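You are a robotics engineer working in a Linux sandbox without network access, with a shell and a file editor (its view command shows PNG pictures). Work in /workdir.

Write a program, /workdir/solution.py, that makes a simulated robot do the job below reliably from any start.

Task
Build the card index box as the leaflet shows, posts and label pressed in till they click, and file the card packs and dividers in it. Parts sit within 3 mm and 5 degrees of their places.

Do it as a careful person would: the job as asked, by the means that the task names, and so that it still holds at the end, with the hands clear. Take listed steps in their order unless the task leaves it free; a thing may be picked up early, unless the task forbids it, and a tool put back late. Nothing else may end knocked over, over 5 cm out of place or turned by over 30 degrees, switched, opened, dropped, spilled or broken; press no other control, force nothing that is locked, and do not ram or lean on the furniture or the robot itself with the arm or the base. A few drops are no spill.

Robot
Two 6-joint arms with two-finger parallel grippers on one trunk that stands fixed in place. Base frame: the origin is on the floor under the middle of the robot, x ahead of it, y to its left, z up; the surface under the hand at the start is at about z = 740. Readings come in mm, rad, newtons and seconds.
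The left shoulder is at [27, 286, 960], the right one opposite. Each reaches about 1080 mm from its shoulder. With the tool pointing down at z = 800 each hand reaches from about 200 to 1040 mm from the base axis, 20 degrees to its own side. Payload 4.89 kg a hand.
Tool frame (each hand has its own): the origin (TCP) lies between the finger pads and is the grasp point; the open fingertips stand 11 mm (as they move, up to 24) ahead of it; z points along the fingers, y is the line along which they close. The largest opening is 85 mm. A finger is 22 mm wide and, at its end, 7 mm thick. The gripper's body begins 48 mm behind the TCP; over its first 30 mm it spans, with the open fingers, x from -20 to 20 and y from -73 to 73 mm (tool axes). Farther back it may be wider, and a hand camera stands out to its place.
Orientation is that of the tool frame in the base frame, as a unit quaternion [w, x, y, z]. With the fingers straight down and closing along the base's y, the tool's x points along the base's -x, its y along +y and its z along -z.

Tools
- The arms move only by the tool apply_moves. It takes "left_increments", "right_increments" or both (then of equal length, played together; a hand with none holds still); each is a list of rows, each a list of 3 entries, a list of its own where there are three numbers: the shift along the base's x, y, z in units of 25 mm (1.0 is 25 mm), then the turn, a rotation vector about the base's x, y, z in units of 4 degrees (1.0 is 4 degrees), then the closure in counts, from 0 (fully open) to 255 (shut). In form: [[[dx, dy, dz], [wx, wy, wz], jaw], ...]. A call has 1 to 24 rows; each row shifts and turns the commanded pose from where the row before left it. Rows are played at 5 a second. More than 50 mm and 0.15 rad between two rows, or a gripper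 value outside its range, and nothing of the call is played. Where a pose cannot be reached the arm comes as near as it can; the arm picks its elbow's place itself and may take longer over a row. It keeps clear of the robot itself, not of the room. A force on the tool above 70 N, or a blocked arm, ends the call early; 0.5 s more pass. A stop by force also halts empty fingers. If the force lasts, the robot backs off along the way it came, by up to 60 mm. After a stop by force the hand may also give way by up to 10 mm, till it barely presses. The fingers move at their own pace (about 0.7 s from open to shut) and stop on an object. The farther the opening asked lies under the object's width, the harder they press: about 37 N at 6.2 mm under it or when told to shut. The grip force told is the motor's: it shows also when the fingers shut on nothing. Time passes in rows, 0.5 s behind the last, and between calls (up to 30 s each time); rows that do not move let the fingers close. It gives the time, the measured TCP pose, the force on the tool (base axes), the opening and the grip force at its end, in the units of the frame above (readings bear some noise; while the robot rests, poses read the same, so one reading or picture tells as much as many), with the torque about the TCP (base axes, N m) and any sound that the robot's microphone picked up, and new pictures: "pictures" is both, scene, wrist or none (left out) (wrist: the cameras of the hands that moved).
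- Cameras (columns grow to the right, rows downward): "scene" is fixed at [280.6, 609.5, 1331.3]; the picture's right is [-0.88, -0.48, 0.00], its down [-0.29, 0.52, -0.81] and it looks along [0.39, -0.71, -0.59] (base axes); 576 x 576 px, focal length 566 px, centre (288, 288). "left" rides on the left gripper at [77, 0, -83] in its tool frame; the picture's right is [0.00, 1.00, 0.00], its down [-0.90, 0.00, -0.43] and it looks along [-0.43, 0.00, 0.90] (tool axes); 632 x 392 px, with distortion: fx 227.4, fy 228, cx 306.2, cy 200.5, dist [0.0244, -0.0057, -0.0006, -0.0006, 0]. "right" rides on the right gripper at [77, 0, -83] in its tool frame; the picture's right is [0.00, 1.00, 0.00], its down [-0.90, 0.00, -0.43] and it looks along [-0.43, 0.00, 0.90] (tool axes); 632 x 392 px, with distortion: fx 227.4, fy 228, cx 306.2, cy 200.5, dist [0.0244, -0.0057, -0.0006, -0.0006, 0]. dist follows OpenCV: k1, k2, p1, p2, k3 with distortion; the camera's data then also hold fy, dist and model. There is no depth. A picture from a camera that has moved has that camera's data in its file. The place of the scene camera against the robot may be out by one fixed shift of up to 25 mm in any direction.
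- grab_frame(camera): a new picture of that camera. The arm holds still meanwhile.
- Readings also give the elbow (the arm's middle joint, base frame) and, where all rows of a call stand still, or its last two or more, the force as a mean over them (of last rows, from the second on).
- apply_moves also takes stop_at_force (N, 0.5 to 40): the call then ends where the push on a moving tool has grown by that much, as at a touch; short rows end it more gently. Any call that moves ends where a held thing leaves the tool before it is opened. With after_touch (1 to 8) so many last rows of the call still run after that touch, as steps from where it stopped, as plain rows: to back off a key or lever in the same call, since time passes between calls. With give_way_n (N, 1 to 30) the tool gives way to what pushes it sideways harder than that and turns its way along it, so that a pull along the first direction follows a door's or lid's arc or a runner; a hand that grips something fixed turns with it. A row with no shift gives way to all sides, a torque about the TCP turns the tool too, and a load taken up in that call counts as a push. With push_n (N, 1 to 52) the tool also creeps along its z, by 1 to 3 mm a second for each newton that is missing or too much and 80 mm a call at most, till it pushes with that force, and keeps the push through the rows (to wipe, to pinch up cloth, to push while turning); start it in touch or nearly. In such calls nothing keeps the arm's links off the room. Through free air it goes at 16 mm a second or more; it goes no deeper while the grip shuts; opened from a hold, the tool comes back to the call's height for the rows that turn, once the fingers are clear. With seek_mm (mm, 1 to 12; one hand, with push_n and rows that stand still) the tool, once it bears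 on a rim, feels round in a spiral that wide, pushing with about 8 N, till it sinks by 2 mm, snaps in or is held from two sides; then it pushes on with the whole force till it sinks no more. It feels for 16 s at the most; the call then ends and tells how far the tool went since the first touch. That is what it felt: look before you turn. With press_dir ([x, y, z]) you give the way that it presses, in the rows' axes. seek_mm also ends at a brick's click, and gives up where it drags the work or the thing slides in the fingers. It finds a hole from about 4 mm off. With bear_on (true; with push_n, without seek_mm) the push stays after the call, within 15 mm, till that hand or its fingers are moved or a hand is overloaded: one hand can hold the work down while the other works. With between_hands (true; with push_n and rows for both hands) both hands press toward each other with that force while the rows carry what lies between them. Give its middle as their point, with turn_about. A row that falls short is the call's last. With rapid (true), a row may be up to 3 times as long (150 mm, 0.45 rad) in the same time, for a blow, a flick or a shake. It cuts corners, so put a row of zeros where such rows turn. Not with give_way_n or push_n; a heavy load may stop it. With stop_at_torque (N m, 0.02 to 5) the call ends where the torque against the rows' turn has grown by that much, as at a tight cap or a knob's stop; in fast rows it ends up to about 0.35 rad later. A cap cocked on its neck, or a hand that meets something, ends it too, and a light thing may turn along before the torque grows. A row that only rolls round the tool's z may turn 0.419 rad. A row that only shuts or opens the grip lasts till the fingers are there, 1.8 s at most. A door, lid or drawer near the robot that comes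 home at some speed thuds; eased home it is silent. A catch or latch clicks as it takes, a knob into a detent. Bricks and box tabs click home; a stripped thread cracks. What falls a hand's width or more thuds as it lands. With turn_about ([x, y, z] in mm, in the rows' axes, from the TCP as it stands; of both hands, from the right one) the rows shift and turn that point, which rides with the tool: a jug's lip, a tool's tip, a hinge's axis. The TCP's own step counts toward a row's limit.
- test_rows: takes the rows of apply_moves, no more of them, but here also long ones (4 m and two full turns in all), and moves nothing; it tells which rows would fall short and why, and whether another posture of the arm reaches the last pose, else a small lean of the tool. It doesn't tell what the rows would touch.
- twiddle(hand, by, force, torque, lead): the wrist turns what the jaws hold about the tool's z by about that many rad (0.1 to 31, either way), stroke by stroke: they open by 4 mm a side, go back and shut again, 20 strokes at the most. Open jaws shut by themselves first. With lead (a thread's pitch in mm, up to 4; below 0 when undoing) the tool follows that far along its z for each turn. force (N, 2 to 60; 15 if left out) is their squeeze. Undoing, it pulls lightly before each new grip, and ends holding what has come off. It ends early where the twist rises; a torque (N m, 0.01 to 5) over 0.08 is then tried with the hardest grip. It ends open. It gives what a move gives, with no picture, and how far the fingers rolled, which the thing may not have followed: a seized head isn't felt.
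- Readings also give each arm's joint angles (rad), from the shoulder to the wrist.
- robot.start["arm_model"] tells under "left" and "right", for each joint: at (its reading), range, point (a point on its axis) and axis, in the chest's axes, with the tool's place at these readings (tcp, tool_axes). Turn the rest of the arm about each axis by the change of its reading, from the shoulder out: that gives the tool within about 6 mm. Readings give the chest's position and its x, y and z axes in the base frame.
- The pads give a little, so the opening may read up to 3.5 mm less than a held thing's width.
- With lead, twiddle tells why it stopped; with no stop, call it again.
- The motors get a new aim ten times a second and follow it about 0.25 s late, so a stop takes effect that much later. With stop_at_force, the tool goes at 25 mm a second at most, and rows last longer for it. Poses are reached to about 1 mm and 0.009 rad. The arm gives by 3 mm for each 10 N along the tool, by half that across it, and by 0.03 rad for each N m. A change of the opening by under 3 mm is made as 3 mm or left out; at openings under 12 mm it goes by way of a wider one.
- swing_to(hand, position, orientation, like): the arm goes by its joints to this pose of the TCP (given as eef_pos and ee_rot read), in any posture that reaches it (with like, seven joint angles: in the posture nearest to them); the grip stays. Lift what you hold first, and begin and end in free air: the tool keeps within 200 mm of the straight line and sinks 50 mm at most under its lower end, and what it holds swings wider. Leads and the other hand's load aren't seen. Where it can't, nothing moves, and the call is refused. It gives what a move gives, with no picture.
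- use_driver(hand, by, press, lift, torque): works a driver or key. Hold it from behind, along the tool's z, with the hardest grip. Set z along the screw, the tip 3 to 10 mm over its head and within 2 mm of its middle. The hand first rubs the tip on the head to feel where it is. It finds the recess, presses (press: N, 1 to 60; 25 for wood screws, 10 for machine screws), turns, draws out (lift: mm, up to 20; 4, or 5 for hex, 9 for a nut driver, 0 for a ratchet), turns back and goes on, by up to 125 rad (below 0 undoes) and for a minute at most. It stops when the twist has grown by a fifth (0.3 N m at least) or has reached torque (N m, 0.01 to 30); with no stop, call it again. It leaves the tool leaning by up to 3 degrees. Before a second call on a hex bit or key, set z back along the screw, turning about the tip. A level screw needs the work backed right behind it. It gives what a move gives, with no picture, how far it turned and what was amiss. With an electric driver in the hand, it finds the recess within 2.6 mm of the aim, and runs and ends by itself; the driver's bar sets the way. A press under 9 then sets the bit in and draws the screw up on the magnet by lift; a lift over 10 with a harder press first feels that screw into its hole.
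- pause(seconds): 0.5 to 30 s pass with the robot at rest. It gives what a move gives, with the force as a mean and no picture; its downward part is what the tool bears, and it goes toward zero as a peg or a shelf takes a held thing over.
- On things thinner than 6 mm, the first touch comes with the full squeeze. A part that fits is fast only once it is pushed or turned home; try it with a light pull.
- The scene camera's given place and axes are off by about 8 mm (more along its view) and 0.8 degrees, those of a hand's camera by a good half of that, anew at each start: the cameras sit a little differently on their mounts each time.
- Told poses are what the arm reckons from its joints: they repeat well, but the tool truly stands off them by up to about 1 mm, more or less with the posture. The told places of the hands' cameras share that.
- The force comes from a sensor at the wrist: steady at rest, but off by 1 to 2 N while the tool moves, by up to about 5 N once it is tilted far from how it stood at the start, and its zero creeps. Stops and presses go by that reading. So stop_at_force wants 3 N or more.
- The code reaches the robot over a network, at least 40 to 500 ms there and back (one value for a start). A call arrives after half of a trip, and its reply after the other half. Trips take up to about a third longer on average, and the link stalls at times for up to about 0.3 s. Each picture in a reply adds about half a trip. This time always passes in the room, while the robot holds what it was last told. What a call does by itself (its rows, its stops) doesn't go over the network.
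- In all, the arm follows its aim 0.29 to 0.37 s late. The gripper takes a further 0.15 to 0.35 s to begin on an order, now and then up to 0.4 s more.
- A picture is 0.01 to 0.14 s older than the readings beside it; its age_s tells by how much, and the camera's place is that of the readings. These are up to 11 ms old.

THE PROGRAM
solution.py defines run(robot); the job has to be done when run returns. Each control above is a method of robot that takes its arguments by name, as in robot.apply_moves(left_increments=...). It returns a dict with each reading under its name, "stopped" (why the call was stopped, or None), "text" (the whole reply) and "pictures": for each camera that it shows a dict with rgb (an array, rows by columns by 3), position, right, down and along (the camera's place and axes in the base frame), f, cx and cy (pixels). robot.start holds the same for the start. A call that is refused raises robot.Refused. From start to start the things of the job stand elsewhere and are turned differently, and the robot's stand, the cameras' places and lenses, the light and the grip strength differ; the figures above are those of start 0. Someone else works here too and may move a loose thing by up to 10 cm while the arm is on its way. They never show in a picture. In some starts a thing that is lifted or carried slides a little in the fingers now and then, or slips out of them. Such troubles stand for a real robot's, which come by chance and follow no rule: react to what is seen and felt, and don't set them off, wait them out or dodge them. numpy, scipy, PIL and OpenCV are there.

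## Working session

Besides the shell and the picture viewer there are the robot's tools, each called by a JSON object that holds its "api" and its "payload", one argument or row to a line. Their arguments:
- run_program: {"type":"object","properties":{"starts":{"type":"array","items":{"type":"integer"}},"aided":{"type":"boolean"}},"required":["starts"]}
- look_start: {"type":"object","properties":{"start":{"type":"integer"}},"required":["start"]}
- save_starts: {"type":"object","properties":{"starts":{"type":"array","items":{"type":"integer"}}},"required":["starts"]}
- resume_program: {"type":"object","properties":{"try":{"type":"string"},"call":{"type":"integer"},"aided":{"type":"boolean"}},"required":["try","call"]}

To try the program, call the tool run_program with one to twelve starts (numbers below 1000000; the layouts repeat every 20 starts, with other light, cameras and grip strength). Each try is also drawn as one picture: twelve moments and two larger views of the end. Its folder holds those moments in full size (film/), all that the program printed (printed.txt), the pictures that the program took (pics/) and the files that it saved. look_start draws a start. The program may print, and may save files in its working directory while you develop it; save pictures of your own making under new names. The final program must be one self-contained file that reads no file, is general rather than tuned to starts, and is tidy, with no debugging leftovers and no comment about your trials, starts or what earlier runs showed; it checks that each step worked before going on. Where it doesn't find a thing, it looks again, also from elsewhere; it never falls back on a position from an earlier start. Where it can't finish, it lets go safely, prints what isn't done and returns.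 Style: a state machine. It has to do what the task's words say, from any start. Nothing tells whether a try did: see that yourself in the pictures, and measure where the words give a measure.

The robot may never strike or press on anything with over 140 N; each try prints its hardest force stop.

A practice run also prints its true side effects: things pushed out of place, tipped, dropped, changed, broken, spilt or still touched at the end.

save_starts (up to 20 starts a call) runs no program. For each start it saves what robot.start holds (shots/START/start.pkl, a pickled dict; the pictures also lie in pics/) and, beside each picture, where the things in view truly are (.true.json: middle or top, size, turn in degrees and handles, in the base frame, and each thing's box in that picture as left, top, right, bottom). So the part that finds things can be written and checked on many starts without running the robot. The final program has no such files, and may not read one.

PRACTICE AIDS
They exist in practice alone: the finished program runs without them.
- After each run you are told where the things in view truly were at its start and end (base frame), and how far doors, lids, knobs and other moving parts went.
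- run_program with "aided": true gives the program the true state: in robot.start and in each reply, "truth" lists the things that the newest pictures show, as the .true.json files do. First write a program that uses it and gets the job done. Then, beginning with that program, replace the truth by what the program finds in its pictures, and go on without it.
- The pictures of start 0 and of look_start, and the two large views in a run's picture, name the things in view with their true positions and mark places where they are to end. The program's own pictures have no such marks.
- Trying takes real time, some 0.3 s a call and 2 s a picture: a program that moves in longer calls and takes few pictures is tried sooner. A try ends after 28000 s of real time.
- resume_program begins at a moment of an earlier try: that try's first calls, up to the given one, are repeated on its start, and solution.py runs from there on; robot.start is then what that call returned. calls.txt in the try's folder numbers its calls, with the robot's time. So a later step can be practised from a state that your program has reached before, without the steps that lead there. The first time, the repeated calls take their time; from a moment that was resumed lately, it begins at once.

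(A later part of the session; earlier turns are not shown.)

```bash
cd /workdir; cat src/a_geometry.py src/b_shapes.py src/c_vision.py
```

```text
import copy
import math
from collections import Counter
from dataclasses import dataclass
from enum import Enum, auto

import cv2
import numpy as np
from scipy.ndimage import gaussian_filter1d, maximum_filter1d
from scipy.optimize import least_squares
from scipy.spatial.transform import Rotation
from scipy.stats import qmc

# --------------------------------------------------------------------------
# Poses: 4 x 4 matrices, in millimetres and radians
# --------------------------------------------------------------------------

DEG = math.pi / 180
EX, EY, EZ = np.eye(3)
DOWN = np.diag([-1.0, 1.0, -1.0, 1.0])  # fingers down, hand camera on the robot's side


def shift(x=0.0, y=0.0, z=0.0):
    pose = np.eye(4)
    pose[:3, 3] = x, y, z
    return pose


def turn(x=0.0, y=0.0, z=0.0):
    pose = np.eye(4)
    pose[:3, :3] = Rotation.from_rotvec([x, y, z]).as_matrix()
    return pose


def from_vector(vector):
    return shift(*vector[:3]) @ turn(*vector[3:])


def to_vector(pose):
    return np.r_[pose[:3, 3], Rotation.from_matrix(pose[:3, :3]).as_rotvec()]


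def inverse(pose):
    result = np.eye(4)
    result[:3, :3] = pose[:3, :3].T
    result[:3, 3] = -pose[:3, :3].T @ pose[:3, 3]
    return result


def transform(pose, points):
    return np.asarray(points, float) @ pose[:3, :3].T + pose[:3, 3]


def heading(pose):
    return math.atan2(pose[1, 0], pose[0, 0])


def levelled(pose, z):
    """The pose set upright at height z."""
    return shift(pose[0, 3], pose[1, 3], z) @ turn(z=heading(pose))


def length(vector):
    return float(np.linalg.norm(vector))


def unit(vectors):
    vectors = np.asarray(vectors, float)
    return vectors / np.maximum(np.linalg.norm(vectors, axis=-1, keepdims=True), 1e-9)


# --------------------------------------------------------------------------
# Shapes of the kit.  Each has its origin in the middle of its foot, x along
# its length, y from front to back and z up.
# --------------------------------------------------------------------------

class Shape:
    """The edges that a camera can see of a thing, and the boxes that hide others."""

    def __init__(self, size, spacing):
        self.size = np.array(size, float)
        self.spacing = spacing
        self.boxes = []
        self.rows = []

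    def edge(self, a, b, face1, face2, dark=(0, 0, 0), marked=False):
        """Samples along an edge between two faces.  `dark` points to its darker side;
        a marked edge shows even where it is no outline."""
        a, b = np.array(a, float), np.array(b, float)
        span = length(b - a)
        margin = min(1.0, span / 4)
        count = max(2, round((span - 2 * margin) / self.spacing))
        for at in margin + (span - 2 * margin) * (np.arange(count) + 0.5) / count:
            self.rows.append(np.r_[a + (b - a) * at / span, (b - a) / span, face1, face2, dark, marked])

    def box(self, low, high):
        self.boxes.append((np.array(low, float), np.array(high, float)))

    def prism(self, outline, axis, low, high, dark=False):
        """The edges of an anticlockwise outline drawn out along z (axis 2) or y (axis 1)."""
        plane = np.array([EX, EY if axis == 2 else EZ])
        along = np.eye(3)[axis]
        outline = np.array(outline, float)
        sides = np.roll(outline, -1, 0) - outline
        normals = np.c_[sides[:, 1], -sides[:, 0]] / np.linalg.norm(sides, axis=1)[:, None]
        for i, (corner, side, normal) in enumerate(zip(outline @ plane, sides @ plane, normals @ plane)):
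            for level, cap in ((low, -along), (high, along)):
                start = corner + level * along
                self.edge(start, start + side, cap, normal, -(cap + normal) * dark)
            before = normals[i - 1] @ plane
            if before @ side < 0:
                self.edge(corner + low * along, corner + high * along, before, normal, -(before + normal) * dark)

    def block(self, dark=False):
        x, y, z = self.size
        self.box((-x / 2, -y / 2, 0), (x / 2, y / 2, z))
        self.prism(rectangle(0, 0, x, y), 2, 0, z, dark)

    def hole(self, x, y, width, depth, marked=True):
        corners = np.c_[rectangle(x, y, width, depth), np.full(4, self.size[2])]
        for a, b in zip(corners, np.roll(corners, -1, 0)):
            if length(b - a) > 3:
                inward = np.cross(EZ, b - a) / length(b - a)
                self.edge(a, b, EZ, EZ, inward, marked)

    def done(self):
        rows = np.array(self.rows)
        self.points, self.tangents, self.face1, self.face2, self.dark = np.split(rows[:, :15], 5, axis=1)
        self.marked = rows[:, 15] > 0
        low, high = self.boxes[0]
        self.inner = low + (high - low) * (0.1 + 0.8 * qmc.Sobol(3, seed=0).random(64))
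        return self


def rectangle(x, y, width, depth):
    return np.array([[-1, -1], [1, -1], [1, 1], [-1, 1]]) * [width / 2, depth / 2] + [x, y]


BASE_TOP = 16.0
RACK_FLOOR, SOCKET_FLOOR, BAY_FLOOR = 6.0, 8.0, 12.0  # heights at which the parts stand
POST_X, POST_FRONT, POST_BACK = 75.0, -54.6, 69.6
LABEL_Y = -74.7
SLIT_Y = (29.5, -6.6, -42.6)
SLIT_PLAY = 0.4  # on each side of a divider
BAY_Y = (47.5, 11.4, -24.6)
TAB_FOOT = 80.0
BAND_WIDTH = 26.0


def base_shape():
    shape = Shape((178, 167, BASE_TOP), 2.5)
    shape.block(dark=True)
    for x in (-POST_X, POST_X):
        for y in (POST_FRONT, POST_BACK):
            shape.hole(x, y, 16.3, 16.3)
    shape.hole(0, LABEL_Y, 50.3, 5.3)
    for slit, bay in zip(SLIT_Y, BAY_Y):
        shape.hole(0, slit, 128.4, 2.4)
        shape.hole(0, bay, 129, 24, marked=False)
    return shape.done()


def rack_shape(height, parts):
    shape = Shape((170, 290, height), 3)
    shape.block(dark=True)
    for part in parts:
        shape.hole(*part.slot[:2, 3], *(part.shape.size[:2] + part.kind.slack))
    return shape.done()


def post_shape():
    shape = Shape((16, 16, 68), 1.5)
    side = np.array([[-8, -8], [-1.85, -8], [-1.85, -4], [1.85, -4], [1.85, -8]])
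    quarter = np.array([[0, 1], [-1, 0]])
    outline = np.vstack([side @ np.linalg.matrix_power(quarter, i) for i in range(4)])
    shape.prism(outline, 2, 0, 68)
    shape.box((-4, -4, 0), (4, 4, 68))
    for corner in rectangle(0, 0, 2, 2):
        low, high = np.sort([corner * 1.85, corner * 8], axis=0)
        shape.box((*low, 0), (*high, 68))
    return shape.done()


def plate_shape(size, spacing):
    shape = Shape(size, spacing)
    shape.block()
    return shape.done()


def divider_shape(tab):
    shape = Shape((127, 2, 98), 2.5)
    outline = [(-63.5, 0), (63.5, 0), (63.5, TAB_FOOT), (tab + 21.5, TAB_FOOT), (tab + 18.5, 98),
               (tab - 18.5, 98), (tab - 21.5, TAB_FOOT), (-63.5, TAB_FOOT)]
    shape.prism([p for p, q in zip(outline, outline[1:] + outline[:1]) if p != q], 1, -1, 1)
    shape.box((-63.5, -1, 0), (63.5, 1, TAB_FOOT))
    shape.box((tab - 18.5, -1, TAB_FOOT), (tab + 18.5, 1, 98))
    return shape.done()


def pack_shape():
    shape = Shape((127, 22, 76), 3)
    shape.block()
    for x in (-BAND_WIDTH / 2, BAND_WIDTH / 2):
        shape.edge((x, -11, 76), (x, 11, 76), EZ, EZ, marked=True)
        for side in (-1, 1):
            shape.edge((x, 11 * side, 0), (x, 11 * side, 76), EY * side, EY * side, marked=True)
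    return shape.done()


def fingertip_reach(gap):
    """How far the fingertips stand ahead of the TCP at this opening."""
    return math.sqrt(57.15 ** 2 - (gap / 2 - 6) ** 2) - 33.0


def pads_shape(gap):
    """The outlines of the fingers' inner faces, in the tool's frame."""
    shape, tip = Shape((22, gap, 37), 1.0), fingertip_reach(gap)
    for side in (-1, 1):
        corner = (-11, side * gap / 2, tip)
        shape.edge(corner, corner + 22 * EX, -side * EY, EZ)
        shape.edge(corner, corner - 30 * EZ, -side * EY, -EX)
    shape.box((0, 0, 0), (0, 0, 0))
    return shape.done()


def gripper_boxes(gap):
    tip = fingertip_reach(gap)
    boxes = [((-21, -70, -110), (21, 70, -36))]
    for side in (-1, 1):
        for x, near, far, top, bottom in ((11, 0, 7, -38, 0), (10, 7, 14, -38, -4), (18, 1, 22, -60, -37),
                                          (15, 14, 42, -75, -40), (15, 30, 62, -110, -58)):
            low, high = sorted((side * (gap / 2 + near), side * (gap / 2 + far)))
            boxes.append(((-x, low, tip + top), (x, high, tip + bottom)))
    return [(np.array(low, float), np.array(high, float)) for low, high in boxes]


class Body:
    """A thing of the job.  Its pose is kept in the frame of what holds it: a rack, the
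    base, a hand, or nothing (the room)."""

    def __init__(self, name, shape, paint=None, parent=None, local=None):
        self.name, self.shape, self.paint, self.parent, self.local = name, shape, paint, parent, local

    @property
    def known(self):
        return self.local is not None and (not isinstance(self.parent, Body) or self.parent.known)

    @property
    def pose(self):
        return self.local if self.parent is None else self.parent.pose @ self.local

    def attach(self, parent, pose):
        self.parent = parent
        self.local = pose if parent is None else inverse(parent.pose) @ pose


# --------------------------------------------------------------------------
# Seeing: shapes are fitted to the edges in a hand camera's picture
# --------------------------------------------------------------------------

PROFILE_STEP = 0.5  # pixels between the samples across an edge
SEARCH_CELL = 3.0  # mm between the places tried in a search over the table
FAINTEST_EDGE = 0.02  # change of colour per pixel, as a share of the brightness


def chroma(rgb):
    """Log red and log blue over green: a colour without its brightness."""
    logs = np.log(np.maximum(np.asarray(rgb, np.float32), 0) + 8)
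    return logs[..., [0, 2]] - logs[..., [1]]


def has_paint(chromas, paint):
    along = chromas @ paint / length(paint)
    across = chromas @ [-paint[1], paint[0]] / length(paint)
    return (along > 0.4 * length(paint)) & (np.abs(across) < 0.4 * along + 0.02)


class View:
    """A picture, with the camera that took it and the things that may hide others in it."""

    def __init__(self, picture, tool, mount, gap, white, bodies):
        self.rgb = np.asarray(picture["rgb"], np.float32)
        self.focal = np.array([picture["f"], picture.get("fy", picture["f"])], float)
        self.centre = np.array([picture["cx"], picture["cy"]], float)
        self.distortion = np.array(picture.get("dist", np.zeros(5)), float)
        self.tool, self.camera, self.gap, self.gripper = tool, tool @ mount, gap, gripper_boxes(gap)
        self.white, self.bodies = white, bodies
        self.is_mask = False

    def mask(self, paint):
        """The same view, bright where it shows this colour and black elsewhere."""
        chromas = chroma(cv2.GaussianBlur(self.rgb, (0, 0), 0.6)) - self.white
        level = np.clip(chromas @ paint / (paint @ paint) / 0.3 - 1.5, 0, 1) * has_paint(chromas, paint)
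        view = copy.copy(self)
        view.rgb, view.is_mask = np.repeat(100 * level[..., None], 3, 2).astype(np.float32), True
        return view

    def project(self, points):
        """Pixels of points in the room, and whether they lie in the picture."""
        local = transform(inverse(self.camera), points)
        depth = np.maximum(local[..., 2], 1.0)
        x, y = np.clip(local[..., 0] / depth, -2, 2), np.clip(local[..., 1] / depth, -2, 2)
        k1, k2, p1, p2, k3 = self.distortion
        r2 = x * x + y * y
        radial = 1 + r2 * (k1 + r2 * (k2 + r2 * k3))
        pixels = np.stack([x * radial + 2 * p1 * x * y + p2 * (r2 + 2 * x * x),
                           y * radial + p1 * (r2 + 2 * y * y) + 2 * p2 * x * y], -1) * self.focal + self.centre
        limit = np.array(self.rgb.shape[1::-1]) - 5
        return pixels, (local[..., 2] > 20) & np.all((pixels > 4) & (pixels < limit), -1)

    def pixel_rate(self, points, normals):
        """Pixels that each point moves along its normal for a millimetre along the room's axes."""
        pixels = self.project(points)[0]
        return np.stack([((self.project(points + 0.1 * axis)[0] - pixels) * normals).sum(1) * 10
                         for axis in np.eye(3)], 1)

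    def blocked(self, points, pose, boxes, margin):
        """Whether the line of sight to each point passes through one of the boxes."""
        eye = transform(inverse(pose), self.camera[:3, 3])
        rays = transform(inverse(pose), points) - eye
        rays[np.abs(rays) < 1e-9] = 1e-9
        result = np.zeros(len(points), bool)
        for low, high in boxes:
            a, b = (low - margin - eye) / rays, (high + margin - eye) / rays
            enter, leave = np.minimum(a, b).max(1), np.maximum(a, b).min(1)
            result |= (enter < leave) & (enter < 1) & (leave > 0)
        return result

    def hidden(self, points, owner=None, own=True):
        result = self.blocked(points, self.tool, self.gripper, 1.0)
        for body in self.bodies:
            if body.known and (own or body is not owner):
                margin = -0.1 if body is owner else 0.6
                result |= self.blocked(points, body.pose, body.shape.boxes, margin)
        return result

    def colours(self, pixels):
        pixels = pixels.astype(np.float32)
        return cv2.remap(self.rgb, pixels[..., 0], pixels[..., 1], cv2.INTER_CUBIC, borderMode=cv2.BORDER_REPLICATE)

    def paint_share(self, body):
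        """The share of a body's visible area that has its colour."""
        points = transform(body.pose, body.shape.inner)
        pixels, inside = self.project(points)
        inside &= ~self.hidden(points, body, own=False)
        if inside.sum() < 8:
            return 0.0
        return has_paint(chroma(self.colours(pixels[None, inside])[0]) - self.white, body.paint).mean()


class Edges:
    """The colour changes across the visible edges of some bodies, within `reach` pixels."""

    def __init__(self, view, bodies, reach):
        self.view = view
        columns = zip(*(self.visible(body) for body in bodies))
        self.points, tangents, dark, self.expected = (np.concatenate(column) for column in columns)
        pixels = view.project(self.points)[0]
        along = view.project(self.points + 0.2 * tangents)[0] - pixels
        along /= np.maximum(np.linalg.norm(along, axis=1, keepdims=True), 1e-9)
        self.normals = np.c_[-along[:, 1], along[:, 0]]
        self.rate = view.pixel_rate(self.points, self.normals)
        self.offsets = np.arange(-reach - 2, reach + 2.01, PROFILE_STEP)
        self.strength = np.zeros((len(pixels), len(self.offsets)))
        if len(pixels):
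            across = pixels[:, None] + self.normals[:, None] * self.offsets[:, None]
            profile = sum(view.colours(across + step * along[:, None]) for step in (-1, 0, 1)) / 3
            slope = gaussian_filter1d(profile, 1.2, axis=1, order=1, mode="nearest") / PROFILE_STEP
            grey = slope @ [0.3, 0.55, 0.15]
            self.strength = np.sqrt(grey ** 2 + 0.25 * ((slope - grey[..., None]) ** 2).sum(2))
            self.strength[grey * (self.rate * dark).sum(1)[:, None] > 0] = 0
            self.strength /= profile.mean((1, 2))[:, None] + 25

    def visible(self, body):
        shape, pose = body.shape, body.pose
        to_eye = transform(inverse(pose), self.view.camera[:3, 3]) - shape.points
        to_eye /= np.linalg.norm(to_eye, axis=1, keepdims=True)
        front1, front2 = (shape.face1 * to_eye).sum(1) > 0, (shape.face2 * to_eye).sum(1) > 0
        outline, flat = front1 != front2, np.all(shape.face1 == shape.face2, 1)
        points = transform(pose, shape.points)
        keep = (front1 | front2) & self.view.project(points)[1] & (np.abs((shape.tangents * to_eye).sum(1)) < 0.985)
        keep[keep] = ~self.view.hidden(points[keep], body)
        dark = shape.dark * (outline | flat)[:, None]
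        if self.view.is_mask:
            keep, dark = keep & outline, shape.face1 + shape.face2
        return (points[keep], shape.tangents[keep] @ pose[:3, :3].T, dark[keep] @ pose[:3, :3].T,
                (outline | shape.marked)[keep])

    def jacobian(self, frame):
        """Pixels that each sample moves for a shift along and a turn about the frame's axes."""
        arms = self.points - frame[:3, 3]
        return np.c_[self.rate @ frame[:3, :3], np.cross(arms, self.rate) @ frame[:3, :3]]

    def peaks(self, reach):
        """For each sample, the offset and the strength of the most likely edge near it."""
        before, here, after = self.strength[:, :-2], self.strength[:, 1:-1], self.strength[:, 2:]
        offsets = self.offsets[1:-1]
        is_peak = (here > before) & (here >= after) & (here > FAINTEST_EDGE) & (np.abs(offsets) <= reach)
        merit = is_peak * np.sqrt(here) * np.exp(-(offsets / reach) ** 2)
        best = np.arange(len(here)), merit.argmax(1)
        bend = np.minimum(before[best] - 2 * here[best] + after[best], -1e-9)
        offset = offsets[best[1]] + PROFILE_STEP * np.clip((before[best] - after[best]) / (2 * bend), -0.5, 0.5)
        return offset, here[best] * is_peak[best]


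def support(views, bodies):
    """The share of the expected edge samples that the pictures show in place."""
    found, expected = 0, 5
    for view in views:
        edges = Edges(view, bodies, 1.5)
        offset, strength = edges.peaks(1.5)
        found += np.sum((strength > 0) & (np.abs(offset) < 0.8) & edges.expected)
        expected += edges.expected.sum()
    return found / expected


def scan(view, bodies, moved, spread, centre=np.eye(4)):
    """Moves a body to where the edges agree best, among poses spread about its own."""
    spread = np.asarray(spread, float)
    frame = moved.pose @ centre
    probe = Edges(view, bodies, 0)
    if len(probe.points) < 10:
        return
    reach = min(np.percentile(np.abs(probe.jacobian(frame)) @ spread, 90), 40)
    edges = Edges(view, bodies, math.ceil(reach))
    jacobian = edges.jacobian(frame)[edges.expected]
    merit = edges.strength[edges.expected]
    merit = merit / (merit + 4 * FAINTEST_EDGE)
    cloud = qmc.Sobol(6, seed=0).random(2048) * 2 - 1
    best = np.zeros(6)
    for scale in (1.0, 0.25):
        blurred = maximum_filter1d(merit, 1 + 2 * round(reach * scale / 8), axis=1)
        steps = np.vstack([best, best + cloud * spread * scale])
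        columns = np.rint((steps @ jacobian.T - edges.offsets[0]) / PROFILE_STEP).astype(int)
        scores = blurred[np.arange(len(merit)), np.clip(columns, 0, len(edges.offsets) - 1)].sum(1)
        best = steps[scores.argmax()]
    moved.local = moved.local @ centre @ from_vector(best) @ inverse(centre)


def fit(views, bodies, moved, sigma, spread=None, centre=np.eye(4)):
    """Fits the pose of one body to some pictures, by the edges of all the given bodies.

    `sigma` tells how far the pose may leave what it was, `spread` how far it is first
    searched for; both are in the body's frame, moved to `centre`.  Gives the support."""
    prior = moved.local @ centre
    stiffness = 1 / np.asarray(sigma, float) ** 2
    if spread is not None:
        scan(views[0], bodies, moved, spread, centre)
    for reach in (3.0, 2.0, 1.5, 1.5):
        sets = [Edges(view, bodies, reach) for view in views]
        columns = zip(*((*edges.peaks(reach), edges.expected, edges.jacobian(moved.pose @ centre)) for edges in sets))
        offset, strength, expected, jacobian = (np.concatenate(column) for column in columns)
        if len(offset) < 10:
            return 0.0
        trust = np.where(expected, 1.0, 0.3) * strength / (strength + 2 * FAINTEST_EDGE)
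        drift = to_vector(inverse(prior) @ moved.local @ centre)
        step = np.zeros(6)
        for _ in range(4):
            weight = trust / (1 + ((offset - jacobian @ step) / (0.25 * reach)) ** 2) / 0.6 ** 2
            normal = jacobian.T @ (jacobian * weight[:, None]) + np.diag(stiffness)
            step = np.linalg.solve(normal, jacobian.T @ (weight * offset) - stiffness * drift)
        moved.local = moved.local @ centre @ from_vector(step) @ inverse(centre)
    return support(views, bodies)


def finger_offset(view):
    """How far the middle between the open fingers is seen beside the tool's axis."""
    view = copy.copy(view)
    view.gripper, view.bodies = [], []
    pads = Body("pads", pads_shape(view.gap), local=view.tool)
    fit([view], [pads], pads, (0.5, 2, 1, 1e-4, 1e-4, 1e-4), (0, 1.5, 0, 0, 0, 0))
    return (inverse(view.tool) @ pads.pose)[1, 3]


def search_grid(view):
    """Level points under the camera, SEARCH_CELL apart."""
    origin = view.camera[:2, 3] + view.camera[:2, 2] * 150
    rows, columns = np.mgrid[-150:150, -150:150] * SEARCH_CELL
    return np.stack([origin[0] + columns, origin[1] + rows, np.zeros(rows.shape)], -1)


def best_poses(grid, scores_by_yaw, count):
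    """The level poses with the highest scores, a little apart from each other."""
    best, best_yaw = np.full(grid.shape[:2], -np.inf), np.zeros(grid.shape[:2])
    for yaw, score in scores_by_yaw:
        best_yaw[score > best] = yaw
        best = np.maximum(best, score)
    poses = []
    for _ in range(count):
        row, column = np.unravel_index(best.argmax(), best.shape)
        poses.append(shift(*grid[row, column]) @ turn(z=best_yaw[row, column]))
        best[max(row - 5, 0):row + 6, max(column - 5, 0):column + 6] = -np.inf
    return poses


def outline_matches(view, body, count):
    """Level moves of a body, from the origin, that put its top's outline on edges of its colour."""
    grid = search_grid(view)
    points = grid + transform(body.pose, [0, 0, body.shape.size[2]])
    pixels, inside = view.project(points)
    inside &= ~view.blocked(points.reshape(-1, 3), view.tool, view.gripper, 4.0).reshape(inside.shape)
    feature = chroma(view.colours(pixels)) @ body.paint / length(body.paint)
    feature -= 0.7 * np.log(np.maximum(view.colours(pixels).mean(2), 0) + 8)
    slope = np.stack(np.gradient(cv2.GaussianBlur(feature, (0, 0), 1.0))[::-1], -1)
    slope *= (inside / (np.linalg.norm(slope, axis=2) + 0.05))[..., None]
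    slope = cv2.GaussianBlur(slope.astype(np.float32), (0, 0), 1.0)

    half = body.shape.size[:2] / 2
    radius = math.ceil(length(half) / SEARCH_CELL) + 3
    y, x = np.mgrid[-radius:radius + 1, -radius:radius + 1] * SEARCH_CELL

    def score(yaw):
        u, v = x * math.cos(yaw) + y * math.sin(yaw), y * math.cos(yaw) - x * math.sin(yaw)
        mask = np.clip(0.5 - np.maximum(np.abs(u) - half[0], np.abs(v) - half[1]) / SEARCH_CELL, 0, 1)
        template = np.stack(np.gradient(mask)[::-1], -1).astype(np.float32)
        return np.pad(cv2.matchTemplate(slope, template, cv2.TM_CCORR), radius)

    return best_poses(grid, ((yaw, score(yaw)) for yaw in np.arange(0, 180, 3) * DEG), count)


def paint_matches(view, bodies, count):
    """Level moves of some bodies, from the origin, that put most of them on their own colours."""
    grid, border = search_grid(view), 80
    chromas = chroma(cv2.GaussianBlur(view.rgb, (0, 0), 0.7)) - view.white
    samples = []
    for body in bodies:
        mask = cv2.GaussianBlur(has_paint(chromas, body.paint).astype(np.float32), (0, 0), 1.5)
        for point in transform(body.pose, body.shape.inner[:64 // 2 ** (len(bodies) // 3)]):
            pixels, inside = view.project(grid + [0, 0, point[2]])
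            layer = cv2.remap(mask, pixels.astype(np.float32), None, cv2.INTER_LINEAR) * inside
            samples.append((point, np.pad(layer, border)))

    def score(yaw):
        total, spin = np.zeros(grid.shape[:2], np.float32), turn(z=yaw)
        for point, layer in samples:
            column, row = np.rint(transform(spin, point)[:2] / SEARCH_CELL).astype(int) + border
            total += layer[row:row + len(total), column:column + len(total)]
        return total

    return best_poses(grid, ((yaw, score(yaw)) for yaw in np.arange(0, 360, 3) * DEG), count)


def solve_mount(samples, mount, table):
    """Hand-eye calibration from pairs of (tool pose, pose of the base in the camera).

    Gives the camera's pose in the tool, the base's pose and the largest misfit in mm."""
    first = samples[-1][0] @ mount @ samples[-1][1]
    base = levelled(first, table)

    def misfits(x):
        cameras = (base @ from_vector(x[6:]) @ inverse(seen) for _, seen in samples)
        tools = (camera @ inverse(mount @ from_vector(x[:6])) for camera in cameras)
        return np.array([to_vector(inverse(told) @ tool) for (told, _), tool in zip(samples, tools)])

    def residuals(x):
        return np.r_[(misfits(x) / np.repeat([0.25, 0.0015], 3)).ravel(),
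                     x / np.r_[6, 6, 6, 0.015, 0.015, 0.015, 50, 50, 1.0, 0.003, 0.003, 1]]

    x = least_squares(residuals, np.zeros(12), x_scale=np.tile(np.repeat([1, 0.005], 3), 2)).x
    worst = np.linalg.norm(misfits(x)[:, :3], axis=1).max()
    return mount @ from_vector(x[:6]), base @ from_vector(x[6:]), worst
```

```bash
cd /workdir; cat src/d_kit.py src/e_hand.py src/f_finding.py
```

```text
# --------------------------------------------------------------------------
# The kit, and the steps of the leaflet
# --------------------------------------------------------------------------

TABLE = 740.0

# Chroma of each colour, against that of the table.
PAINT = {"base": (0.21, -0.11), "post": (0.31, -0.45), "label": (0.15, -0.35), "panel": (0.08, -0.16),
         "green pack": (-0.24, -0.31), "blue pack": (-0.21, 0.23), "pink pack": (0.34, 0.12),
         "green divider": (-0.72, -0.46), "blue divider": (-0.35, 0.65), "red divider": (0.8, 0.0)}


@dataclass(frozen=True)
class Kind:
    """How the parts of one kind are handled."""
    side: str  # the hand that fetches them
    depth: float  # how far the fingertips reach below the top
    opening: float  # of the fingers on the way to the part
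    entry: float  # height over the seat at which the part meets what guides it
    push: float  # N with which it is slid in
    slack: tuple  # by how much its slot in the rack is longer and wider
    sway: float  # how far it may lean in a slot
    lean: float = 0.0  # it goes in leaning forward, which leaves room for the finger behind it
    pitch: float = 0.0  # it goes in with one corner first
    clicks: bool = False


POST = Kind("right", 22, 32, 8, 6, (1.5, 1.5), 0.01, clicks=True)
LABEL = Kind("right", 14, 22, 8, 6, (1.5, 1.0), 0.03, clicks=True)
PANEL = Kind("left", 17, 20, 60, 4, (2.0, 0.6), 0.05)
PACK = Kind("right", 10, 36, 4, 5, (2.0, 2.0), 0.005, lean=7 * DEG)
DIVIDER = Kind("left", 14, 28, 8, 4, (2.0, 0.6), 0.05, pitch=5 * DEG)


class Part(Body):
    """A part, with its slot in a rack and its seat in the base."""

    def __init__(self, name, kind, shape, paint, rack, slot, seat, grip_x=0.0):
        super().__init__(name, shape, np.array(PAINT[paint]), rack, shift(*slot, RACK_FLOOR))
        self.kind, self.rack, self.slot, self.seat, self.grip_x = kind, rack, self.local, seat, grip_x
        self.done = False
        self.last_seen = None  # its pose before it was lost

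    def grips(self):
        """The tool in the part's frame, for the two ways round to hold it from above by its faces."""
        height = self.shape.size[2] - self.kind.depth + fingertip_reach(self.shape.size[1])
        return [shift(self.grip_x, 0, height) @ turn(z=yaw) @ DOWN for yaw in (0, math.pi)]


class Kit:
    def __init__(self):
        self.base = Body("base", base_shape(), np.array(PAINT["base"]))
        self.card_rack = Body("card rack", None)
        self.panel_rack = Body("panel rack", None)
        self.parts = [*self.posts(), self.label(), *self.panels(), *self.cards()]
        for rack, height in ((self.card_rack, 14), (self.panel_rack, 18)):
            rack.shape = rack_shape(height, self.on(rack))
        self.bodies = [self.base, self.card_rack, self.panel_rack, *self.parts]

    def posts(self):
        corners = [(x, y) for y in (POST_BACK, POST_FRONT) for x in (-POST_X, POST_X)]
        for number, (slot_x, (x, y)) in enumerate(zip((-66, -22, 22, 66), corners), 1):
            yield Part(f"post {number}", POST, post_shape(), "post", self.card_rack, (slot_x, -60),
                       shift(x, y, SOCKET_FLOOR))

    def label(self):
        return Part("label holder", LABEL, plate_shape((50, 5, 34), 1.5), "label", self.card_rack, (0, -118),
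                    shift(0, LABEL_Y, SOCKET_FLOOR))

    def panels(self):
        middle = (POST_FRONT + POST_BACK) / 2
        for name, span, slot_y, seat in (("back", 141, -126, shift(0, POST_BACK, BASE_TOP)),
                                         ("front", 141, -42, shift(0, POST_FRONT, BASE_TOP)),
                                         ("left", 115, -84, shift(-POST_X, middle, BASE_TOP) @ turn(z=90 * DEG)),
                                         ("right", 115, 0, shift(POST_X, middle, BASE_TOP) @ turn(z=-90 * DEG))):
            yield Part(f"{name} panel", PANEL, plate_shape((span, 3, 58), 2.5), "panel", self.panel_rack,
                       (0, slot_y), seat)

    def cards(self):
        """From the back to the front: a pack, then the divider before it."""
        for row, (pack, divider) in enumerate((("green", "green"), ("blue", "blue"), ("pink", "red"))):
            pack, divider, tab = f"{pack} pack", f"{divider} divider", 42 * (1 - row)
            yield Part(pack, PACK, pack_shape(), pack, self.card_rack, (0, 2 + 56 * row),
                       shift(0, BAY_Y[row], BAY_FLOOR), grip_x=42 if row == 2 else 0)
            yield Part(divider, DIVIDER, divider_shape(tab), divider, self.panel_rack, (0, 126 - 42 * row),
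                       shift(0, SLIT_Y[row], SOCKET_FLOOR), grip_x=tab)

    def on(self, holder):
        return [part for part in self.parts if part.parent is holder]


# --------------------------------------------------------------------------
# The hands
# --------------------------------------------------------------------------

FAST, CAREFUL, GENTLE = 40.0, 12.0, 0.7  # mm for each row
ROW_TURN = 0.12  # rad for each row
SIDE_STIFFNESS = 6.7  # N for each mm that the arm gives across the tool
JAW_GAPS, JAW_COUNTS = (0, 2.8, 8.4, 18.5, 28.3, 45.1, 65.2, 85.1), (255, 245, 230, 200, 170, 120, 60, 0)
WIDEST = 85.0

ARM_AXIS = (60.0, 420.0, 960.0)  # where the left arm swivels, at the height of its shoulder
WRIST_BEHIND, WRIST_ASIDE, WRIST_LINK, ARM_REACH = 242.0, 134.0, 100.0, 810.0
ROLL_LIMIT = 170 * DEG

CARRY_HEIGHT = 975.0  # of the TCP: whatever it holds clears all things on the table
PARKING = (600.0, 420.0, 1120.0)
CLEAR_SIGHT = 12 * DEG  # the camera's free line of sight, from the tool's z toward the fingers


class Trouble(Exception):
    """The job cannot go on."""


class Slipped(Exception):
    """The part has left the fingers."""


def camera_pose(picture):
    pose = shift(*picture["position"])
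    pose[:3, :3] = Rotation.from_matrix(np.c_[picture["right"], picture["down"], picture["along"]]).as_matrix()
    return pose


class Hand:
    """One arm with its gripper and its camera."""

    def __init__(self, robot, side, kit):
        self.robot, self.side, self.kit = robot, side, kit
        self.sign = 1 if side == "left" else -1
        self.clicked = False
        self.holding = 0.0  # the width of what the fingers hold
        self.take(robot.start)
        self.aim, self.jaw = self.pose, 0
        self.told_mount = self.mount = inverse(self.pose) @ camera_pose(robot.start["pictures"][side])
        self.white = np.zeros(2)

    def take(self, reply):
        w, x, y, z = reply[f"{self.side}_ee_rot"]
        self.pose = shift(*reply[f"{self.side}_eef_pos"])
        self.pose[:3, :3] = Rotation.from_quat([x, y, z, w]).as_matrix()
        self.force = np.array(reply.get(f"{self.side}_mean force", reply[f"{self.side}_wrist_force"]), float)
        self.gap = reply[f"{self.side}_finger_gap"]
        self.reply = reply
        self.clicked |= "snap" in reply.get("heard", "")

    # ---- what the arm can reach

    def wrist(self, pose):
        """Where the wrist is from the arm's axis, and the level direction in which the arm stretches."""
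        wrist = transform(pose, [0, 0, -WRIST_BEHIND]) - np.multiply(ARM_AXIS, [1, self.sign, 1])
        swivel = self.sign * math.asin(min(WRIST_ASIDE / length(wrist[:2]), 1))
        return wrist, unit(turn(z=swivel)[:3, :2] @ wrist[:2])

    def overreach(self, pose):
        """How far a tool pose has to move toward the arm's axis to be within reach."""
        wrist, outward = self.wrist(pose)
        link = WRIST_LINK * unit([-pose[2, 2], pose[:3, 2] @ outward])
        farthest = math.hypot(math.sqrt(max(ARM_REACH ** 2 - (wrist[2] - link[1]) ** 2, 0)) + link[0], WRIST_ASIDE)
        return unit([*wrist[:2], 0]) * min(farthest - length(wrist[:2]), 0)

    def roll(self, pose):
        """The angle of the last joint."""
        unrolled = np.cross(np.cross(EZ, self.wrist(pose)[1]), pose[:3, 2])
        return math.atan2(-unrolled @ pose[:3, 1], unrolled @ pose[:3, 0])

    def reaches(self, pose):
        return abs(self.roll(pose)) < ROLL_LIMIT and not self.overreach(pose).any()

    # ---- moving

    def rows_to(self, target, speed):
        """Rows from the aim to the target: in a straight line, as far as that is within reach."""
        start, rows = self.aim, []
        step = target[:3, 3] - start[:3, 3]
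        spin = Rotation.from_matrix(target[:3, :3] @ start[:3, :3].T).as_rotvec()
        count = max(1, math.ceil(length(step) / speed), math.ceil(length(spin) / ROW_TURN))
        for share in np.arange(1, count + 1) / count:
            pose = turn(*spin * share) @ start
            pose[:3, 3] = start[:3, 3] + step * share
            pose[:3, 3] += self.overreach(pose)
            stride = pose[:3, 3] - self.aim[:3, 3]
            parts = max(1, math.ceil(length(stride) / 48))
            rows += [[(stride / parts / 25).tolist(), (spin / count / parts / (4 * DEG)).tolist(), self.jaw]] * parts
            self.aim = pose
        return rows

    def still(self, count):
        return [[[0, 0, 0], [0, 0, 0], self.jaw]] * count

    def play(self, rows, **options):
        """Plays rows, and tells whether they ran to their end."""
        for first in range(0, len(rows), 24):
            self.take(self.robot.apply_moves(**{f"{self.side}_increments": rows[first:first + 24]}, **options))
            stopped = self.reply["stopped"] or "out of reach" * ("out of reach" in self.reply["text"])
            if stopped or "push_n" in options:
                self.aim = self.pose
            if self.holding and (self.gap < self.holding / 2 or "left the tool" in stopped):
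                self.holding = 0.0
                raise Slipped
            if stopped:
                return False
        return True

    def move(self, *targets, speed=FAST, **options):
        return self.play([row for target in targets for row in self.rows_to(target, speed)], **options)

    def home_in(self, target, speed):
        """Moves to the target, and makes up for what the arm falls short of it."""
        self.move(target, speed=speed)
        for _ in range(3):
            error = target[:3, 3] - self.pose[:3, 3]
            if np.all(np.abs(error @ target[:3, :3]) < (1.2, 0.5, 0.7)):
                break
            self.move(shift(*error) @ self.aim, speed=speed)

    def travel(self, target):
        """Up, across and down, with the last joint turning the way that is free."""
        start, end = (shift(z=max(CARRY_HEIGHT - pose[2, 3], 0)) @ pose for pose in (self.aim, target))
        middle = shift(*(start[:3, 3] + end[:3, 3]) / 2) @ DOWN
        middle = middle @ turn(z=(self.roll(start) + self.roll(end)) / 2 - self.roll(middle))
        step = to_vector(inverse(self.aim) @ target)
        way = [start, middle, end] if length(step[:2]) > 20 or length(step[3:]) > 0.2 else []
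        if not self.move(*way, target):
            raise Trouble(f"the {self.side} arm was stopped on its way")

    def park(self):
        self.travel(shift(PARKING[0], PARKING[1] * self.sign, PARKING[2]) @ DOWN)

    # ---- gripping

    def set_opening(self, gap):
        self.jaw = int(round(np.interp(gap, JAW_GAPS, JAW_COUNTS)))

    def open_to(self, gap):
        self.holding = 0.0
        self.set_opening(gap)
        self.play(self.still(4))

    def close_on(self, width):
        """Shuts the fingers, and tells whether they hold something of this width."""
        self.open_to(0)
        if max(width - 3.5, width / 2) < self.gap < width + 1.5:
            self.holding = self.gap
        return bool(self.holding)

    # ---- looking

    def facing(self, point, distance, tool):
        """The tool pose, turned like `tool`, from which the camera has a free sight of a point."""
        sight = self.mount[:3, 3] + distance * np.array([-math.sin(CLEAR_SIGHT), 0, math.cos(CLEAR_SIGHT)])
        return shift(*(point - transform(tool, sight))) @ tool

    def look(self):
        self.play(self.still(1), pictures="wrist")
        picture = self.reply["pictures"][self.side]
        self.aim = self.pose = camera_pose(picture) @ inverse(self.told_mount)
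        return View(picture, self.pose, self.mount, self.gap, self.white, self.kit.bodies)


# --------------------------------------------------------------------------
# Finding the things that stand on the table
# --------------------------------------------------------------------------

SURVEY_PLACES = ((650, 0), (740, 0), (560, 0), (650, 130), (650, -130))
SURVEY_DISTANCE = 400.0
CALIBRATION_VIEWS = ((0, 0), (85, 18), (85, -12), (0, 18), (-85, -12), (-85, 18))  # yaw and tilt, degrees

# How far a pose may be off: shifts along and turns about the thing's x, y and z
ON_TABLE = (20, 20, 0.05, 0.0002, 0.0002, 0.2)
UNCALIBRATED = (20, 20, 10, 0.03, 0.03, 0.2)
NEAR = (8, 8, 3, 0, 0, 0.05)
WIDE = (14, 14, 8, 0, 0, 0.06)
IN_HAND = (0.4, 0.05, 0.02, 0.0005, 0.002, 0.0005)


def track(view, kit, holder):
    """Fits a thing that stands on the table to a new picture, and tells whether it is there."""
    before = holder.local
    holder.local = levelled(before, TABLE)
    bodies = [holder] + [part for part in kit.on(holder) if part.kind.sway < 0.04]
    found = fit([view], bodies, holder, ON_TABLE, NEAR) > (0.55 if holder is kit.base else 0.45)
    if not found:
        holder.local = before
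    return found


def search_view(view, kit, holder):
    """Searches a whole picture for a thing that stands on the table, with all that it holds."""
    before, holder.local = holder.local, shift(z=TABLE)
    bodies = [holder] + kit.on(holder)
    painted = [body for body in bodies if body.paint is not None]
    if holder is kit.base:
        moves = [move @ turn(z=quarter * 90 * DEG) for move in outline_matches(view, holder, 2)
                 for quarter in range(4)]
    else:
        moves = paint_matches(view, [body for body in painted if length(body.paint) > 0.3], 3)
    results = []
    for move in moves:
        holder.local = move @ shift(z=TABLE)
        edges = fit([view], bodies, holder, (20, 20, 5, 0.01, 0.01, 0.2), WIDE)
        results.append((edges + np.mean([view.paint_share(body) for body in painted]), edges, holder.local))
    score, edges, best = max(results, key=lambda result: result[0])
    found = edges > (0.75 if holder is kit.base else 0.5) and score > 1.1
    holder.local = levelled(best, TABLE) if found else before
    return found


def search(hand, holder):
    """Looks over the table from one place after another, and tells whether the thing was found."""
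    across = 0 if holder is hand.kit.base else 220 * hand.sign
    if not hand.holding:
        hand.set_opening(WIDEST)
    for x, y in SURVEY_PLACES:
        hand.travel(hand.facing([x, across + y, TABLE], SURVEY_DISTANCE, turn(y=CLEAR_SIGHT) @ DOWN))
        view = hand.look()
        if not hand.white.any():
            hand.white = view.white = np.median(chroma(view.rgb[:len(view.rgb) // 2]), axis=(0, 1))
        if search_view(view, hand.kit, holder):
            return True
    return False


def calibrate_camera(hand):
    """Measures how the camera sits on the hand, by looking at the base from several sides."""
    base, samples, views = hand.kit.base, [], []
    for yaw, tilt in CALIBRATION_VIEWS:
        target = hand.facing(transform(base.pose, [0, 0, BASE_TOP]), 190, turn(z=yaw * DEG) @ turn(y=tilt * DEG) @ DOWN)
        if samples:
            hand.move(target)
        else:
            hand.travel(target)
        view = hand.look()
        base.local = levelled(base.pose, TABLE)
        if fit([view], [base], base, UNCALIBRATED, WIDE) < 0.7:
            return False
        samples.append((view.tool, inverse(view.camera) @ base.pose))
        hand.mount, base.local, misfit = solve_mount(samples, hand.told_mount, TABLE)
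        if misfit > 0.8:
            return False
        views.append(view)
    for view in views:
        view.camera = view.tool @ hand.mount
    hand.mount = shift(y=-np.median([finger_offset(view) for view in views])) @ hand.mount
    return True


def stands_in_place(view, part):
    """Fits a part that stands in a slot, and tells whether it is there."""
    sway, play = part.kind.sway, part.kind.slack[0] / 2
    edges = fit([view], [part], part, (play, 1, 0.02, sway, 0.0002, 0.01), (play, 2, 0, 1.2 * sway, 0, 0.01))
    return edges > 0.6 or (edges > 0.4 and part.kind is not PANEL and view.paint_share(part) > 0.6)


def lean_of(view, divider):
    """How far a divider leans back in its slit, by the outline of its colour."""
    mask, rim, results = view.mask(divider.paint), shift(z=divider.kind.entry), []
    for lean in np.arange(-7, 7.1, 0.25) * DEG:
        divider.local = divider.seat @ rim @ shift(y=SLIT_PLAY * np.sign(lean)) @ turn(x=-lean) @ inverse(rim)
        results.append((support([view, mask], [divider]), lean, divider.local))
    _, lean, divider.local = max(results, key=lambda result: result[0])
    return lean
```

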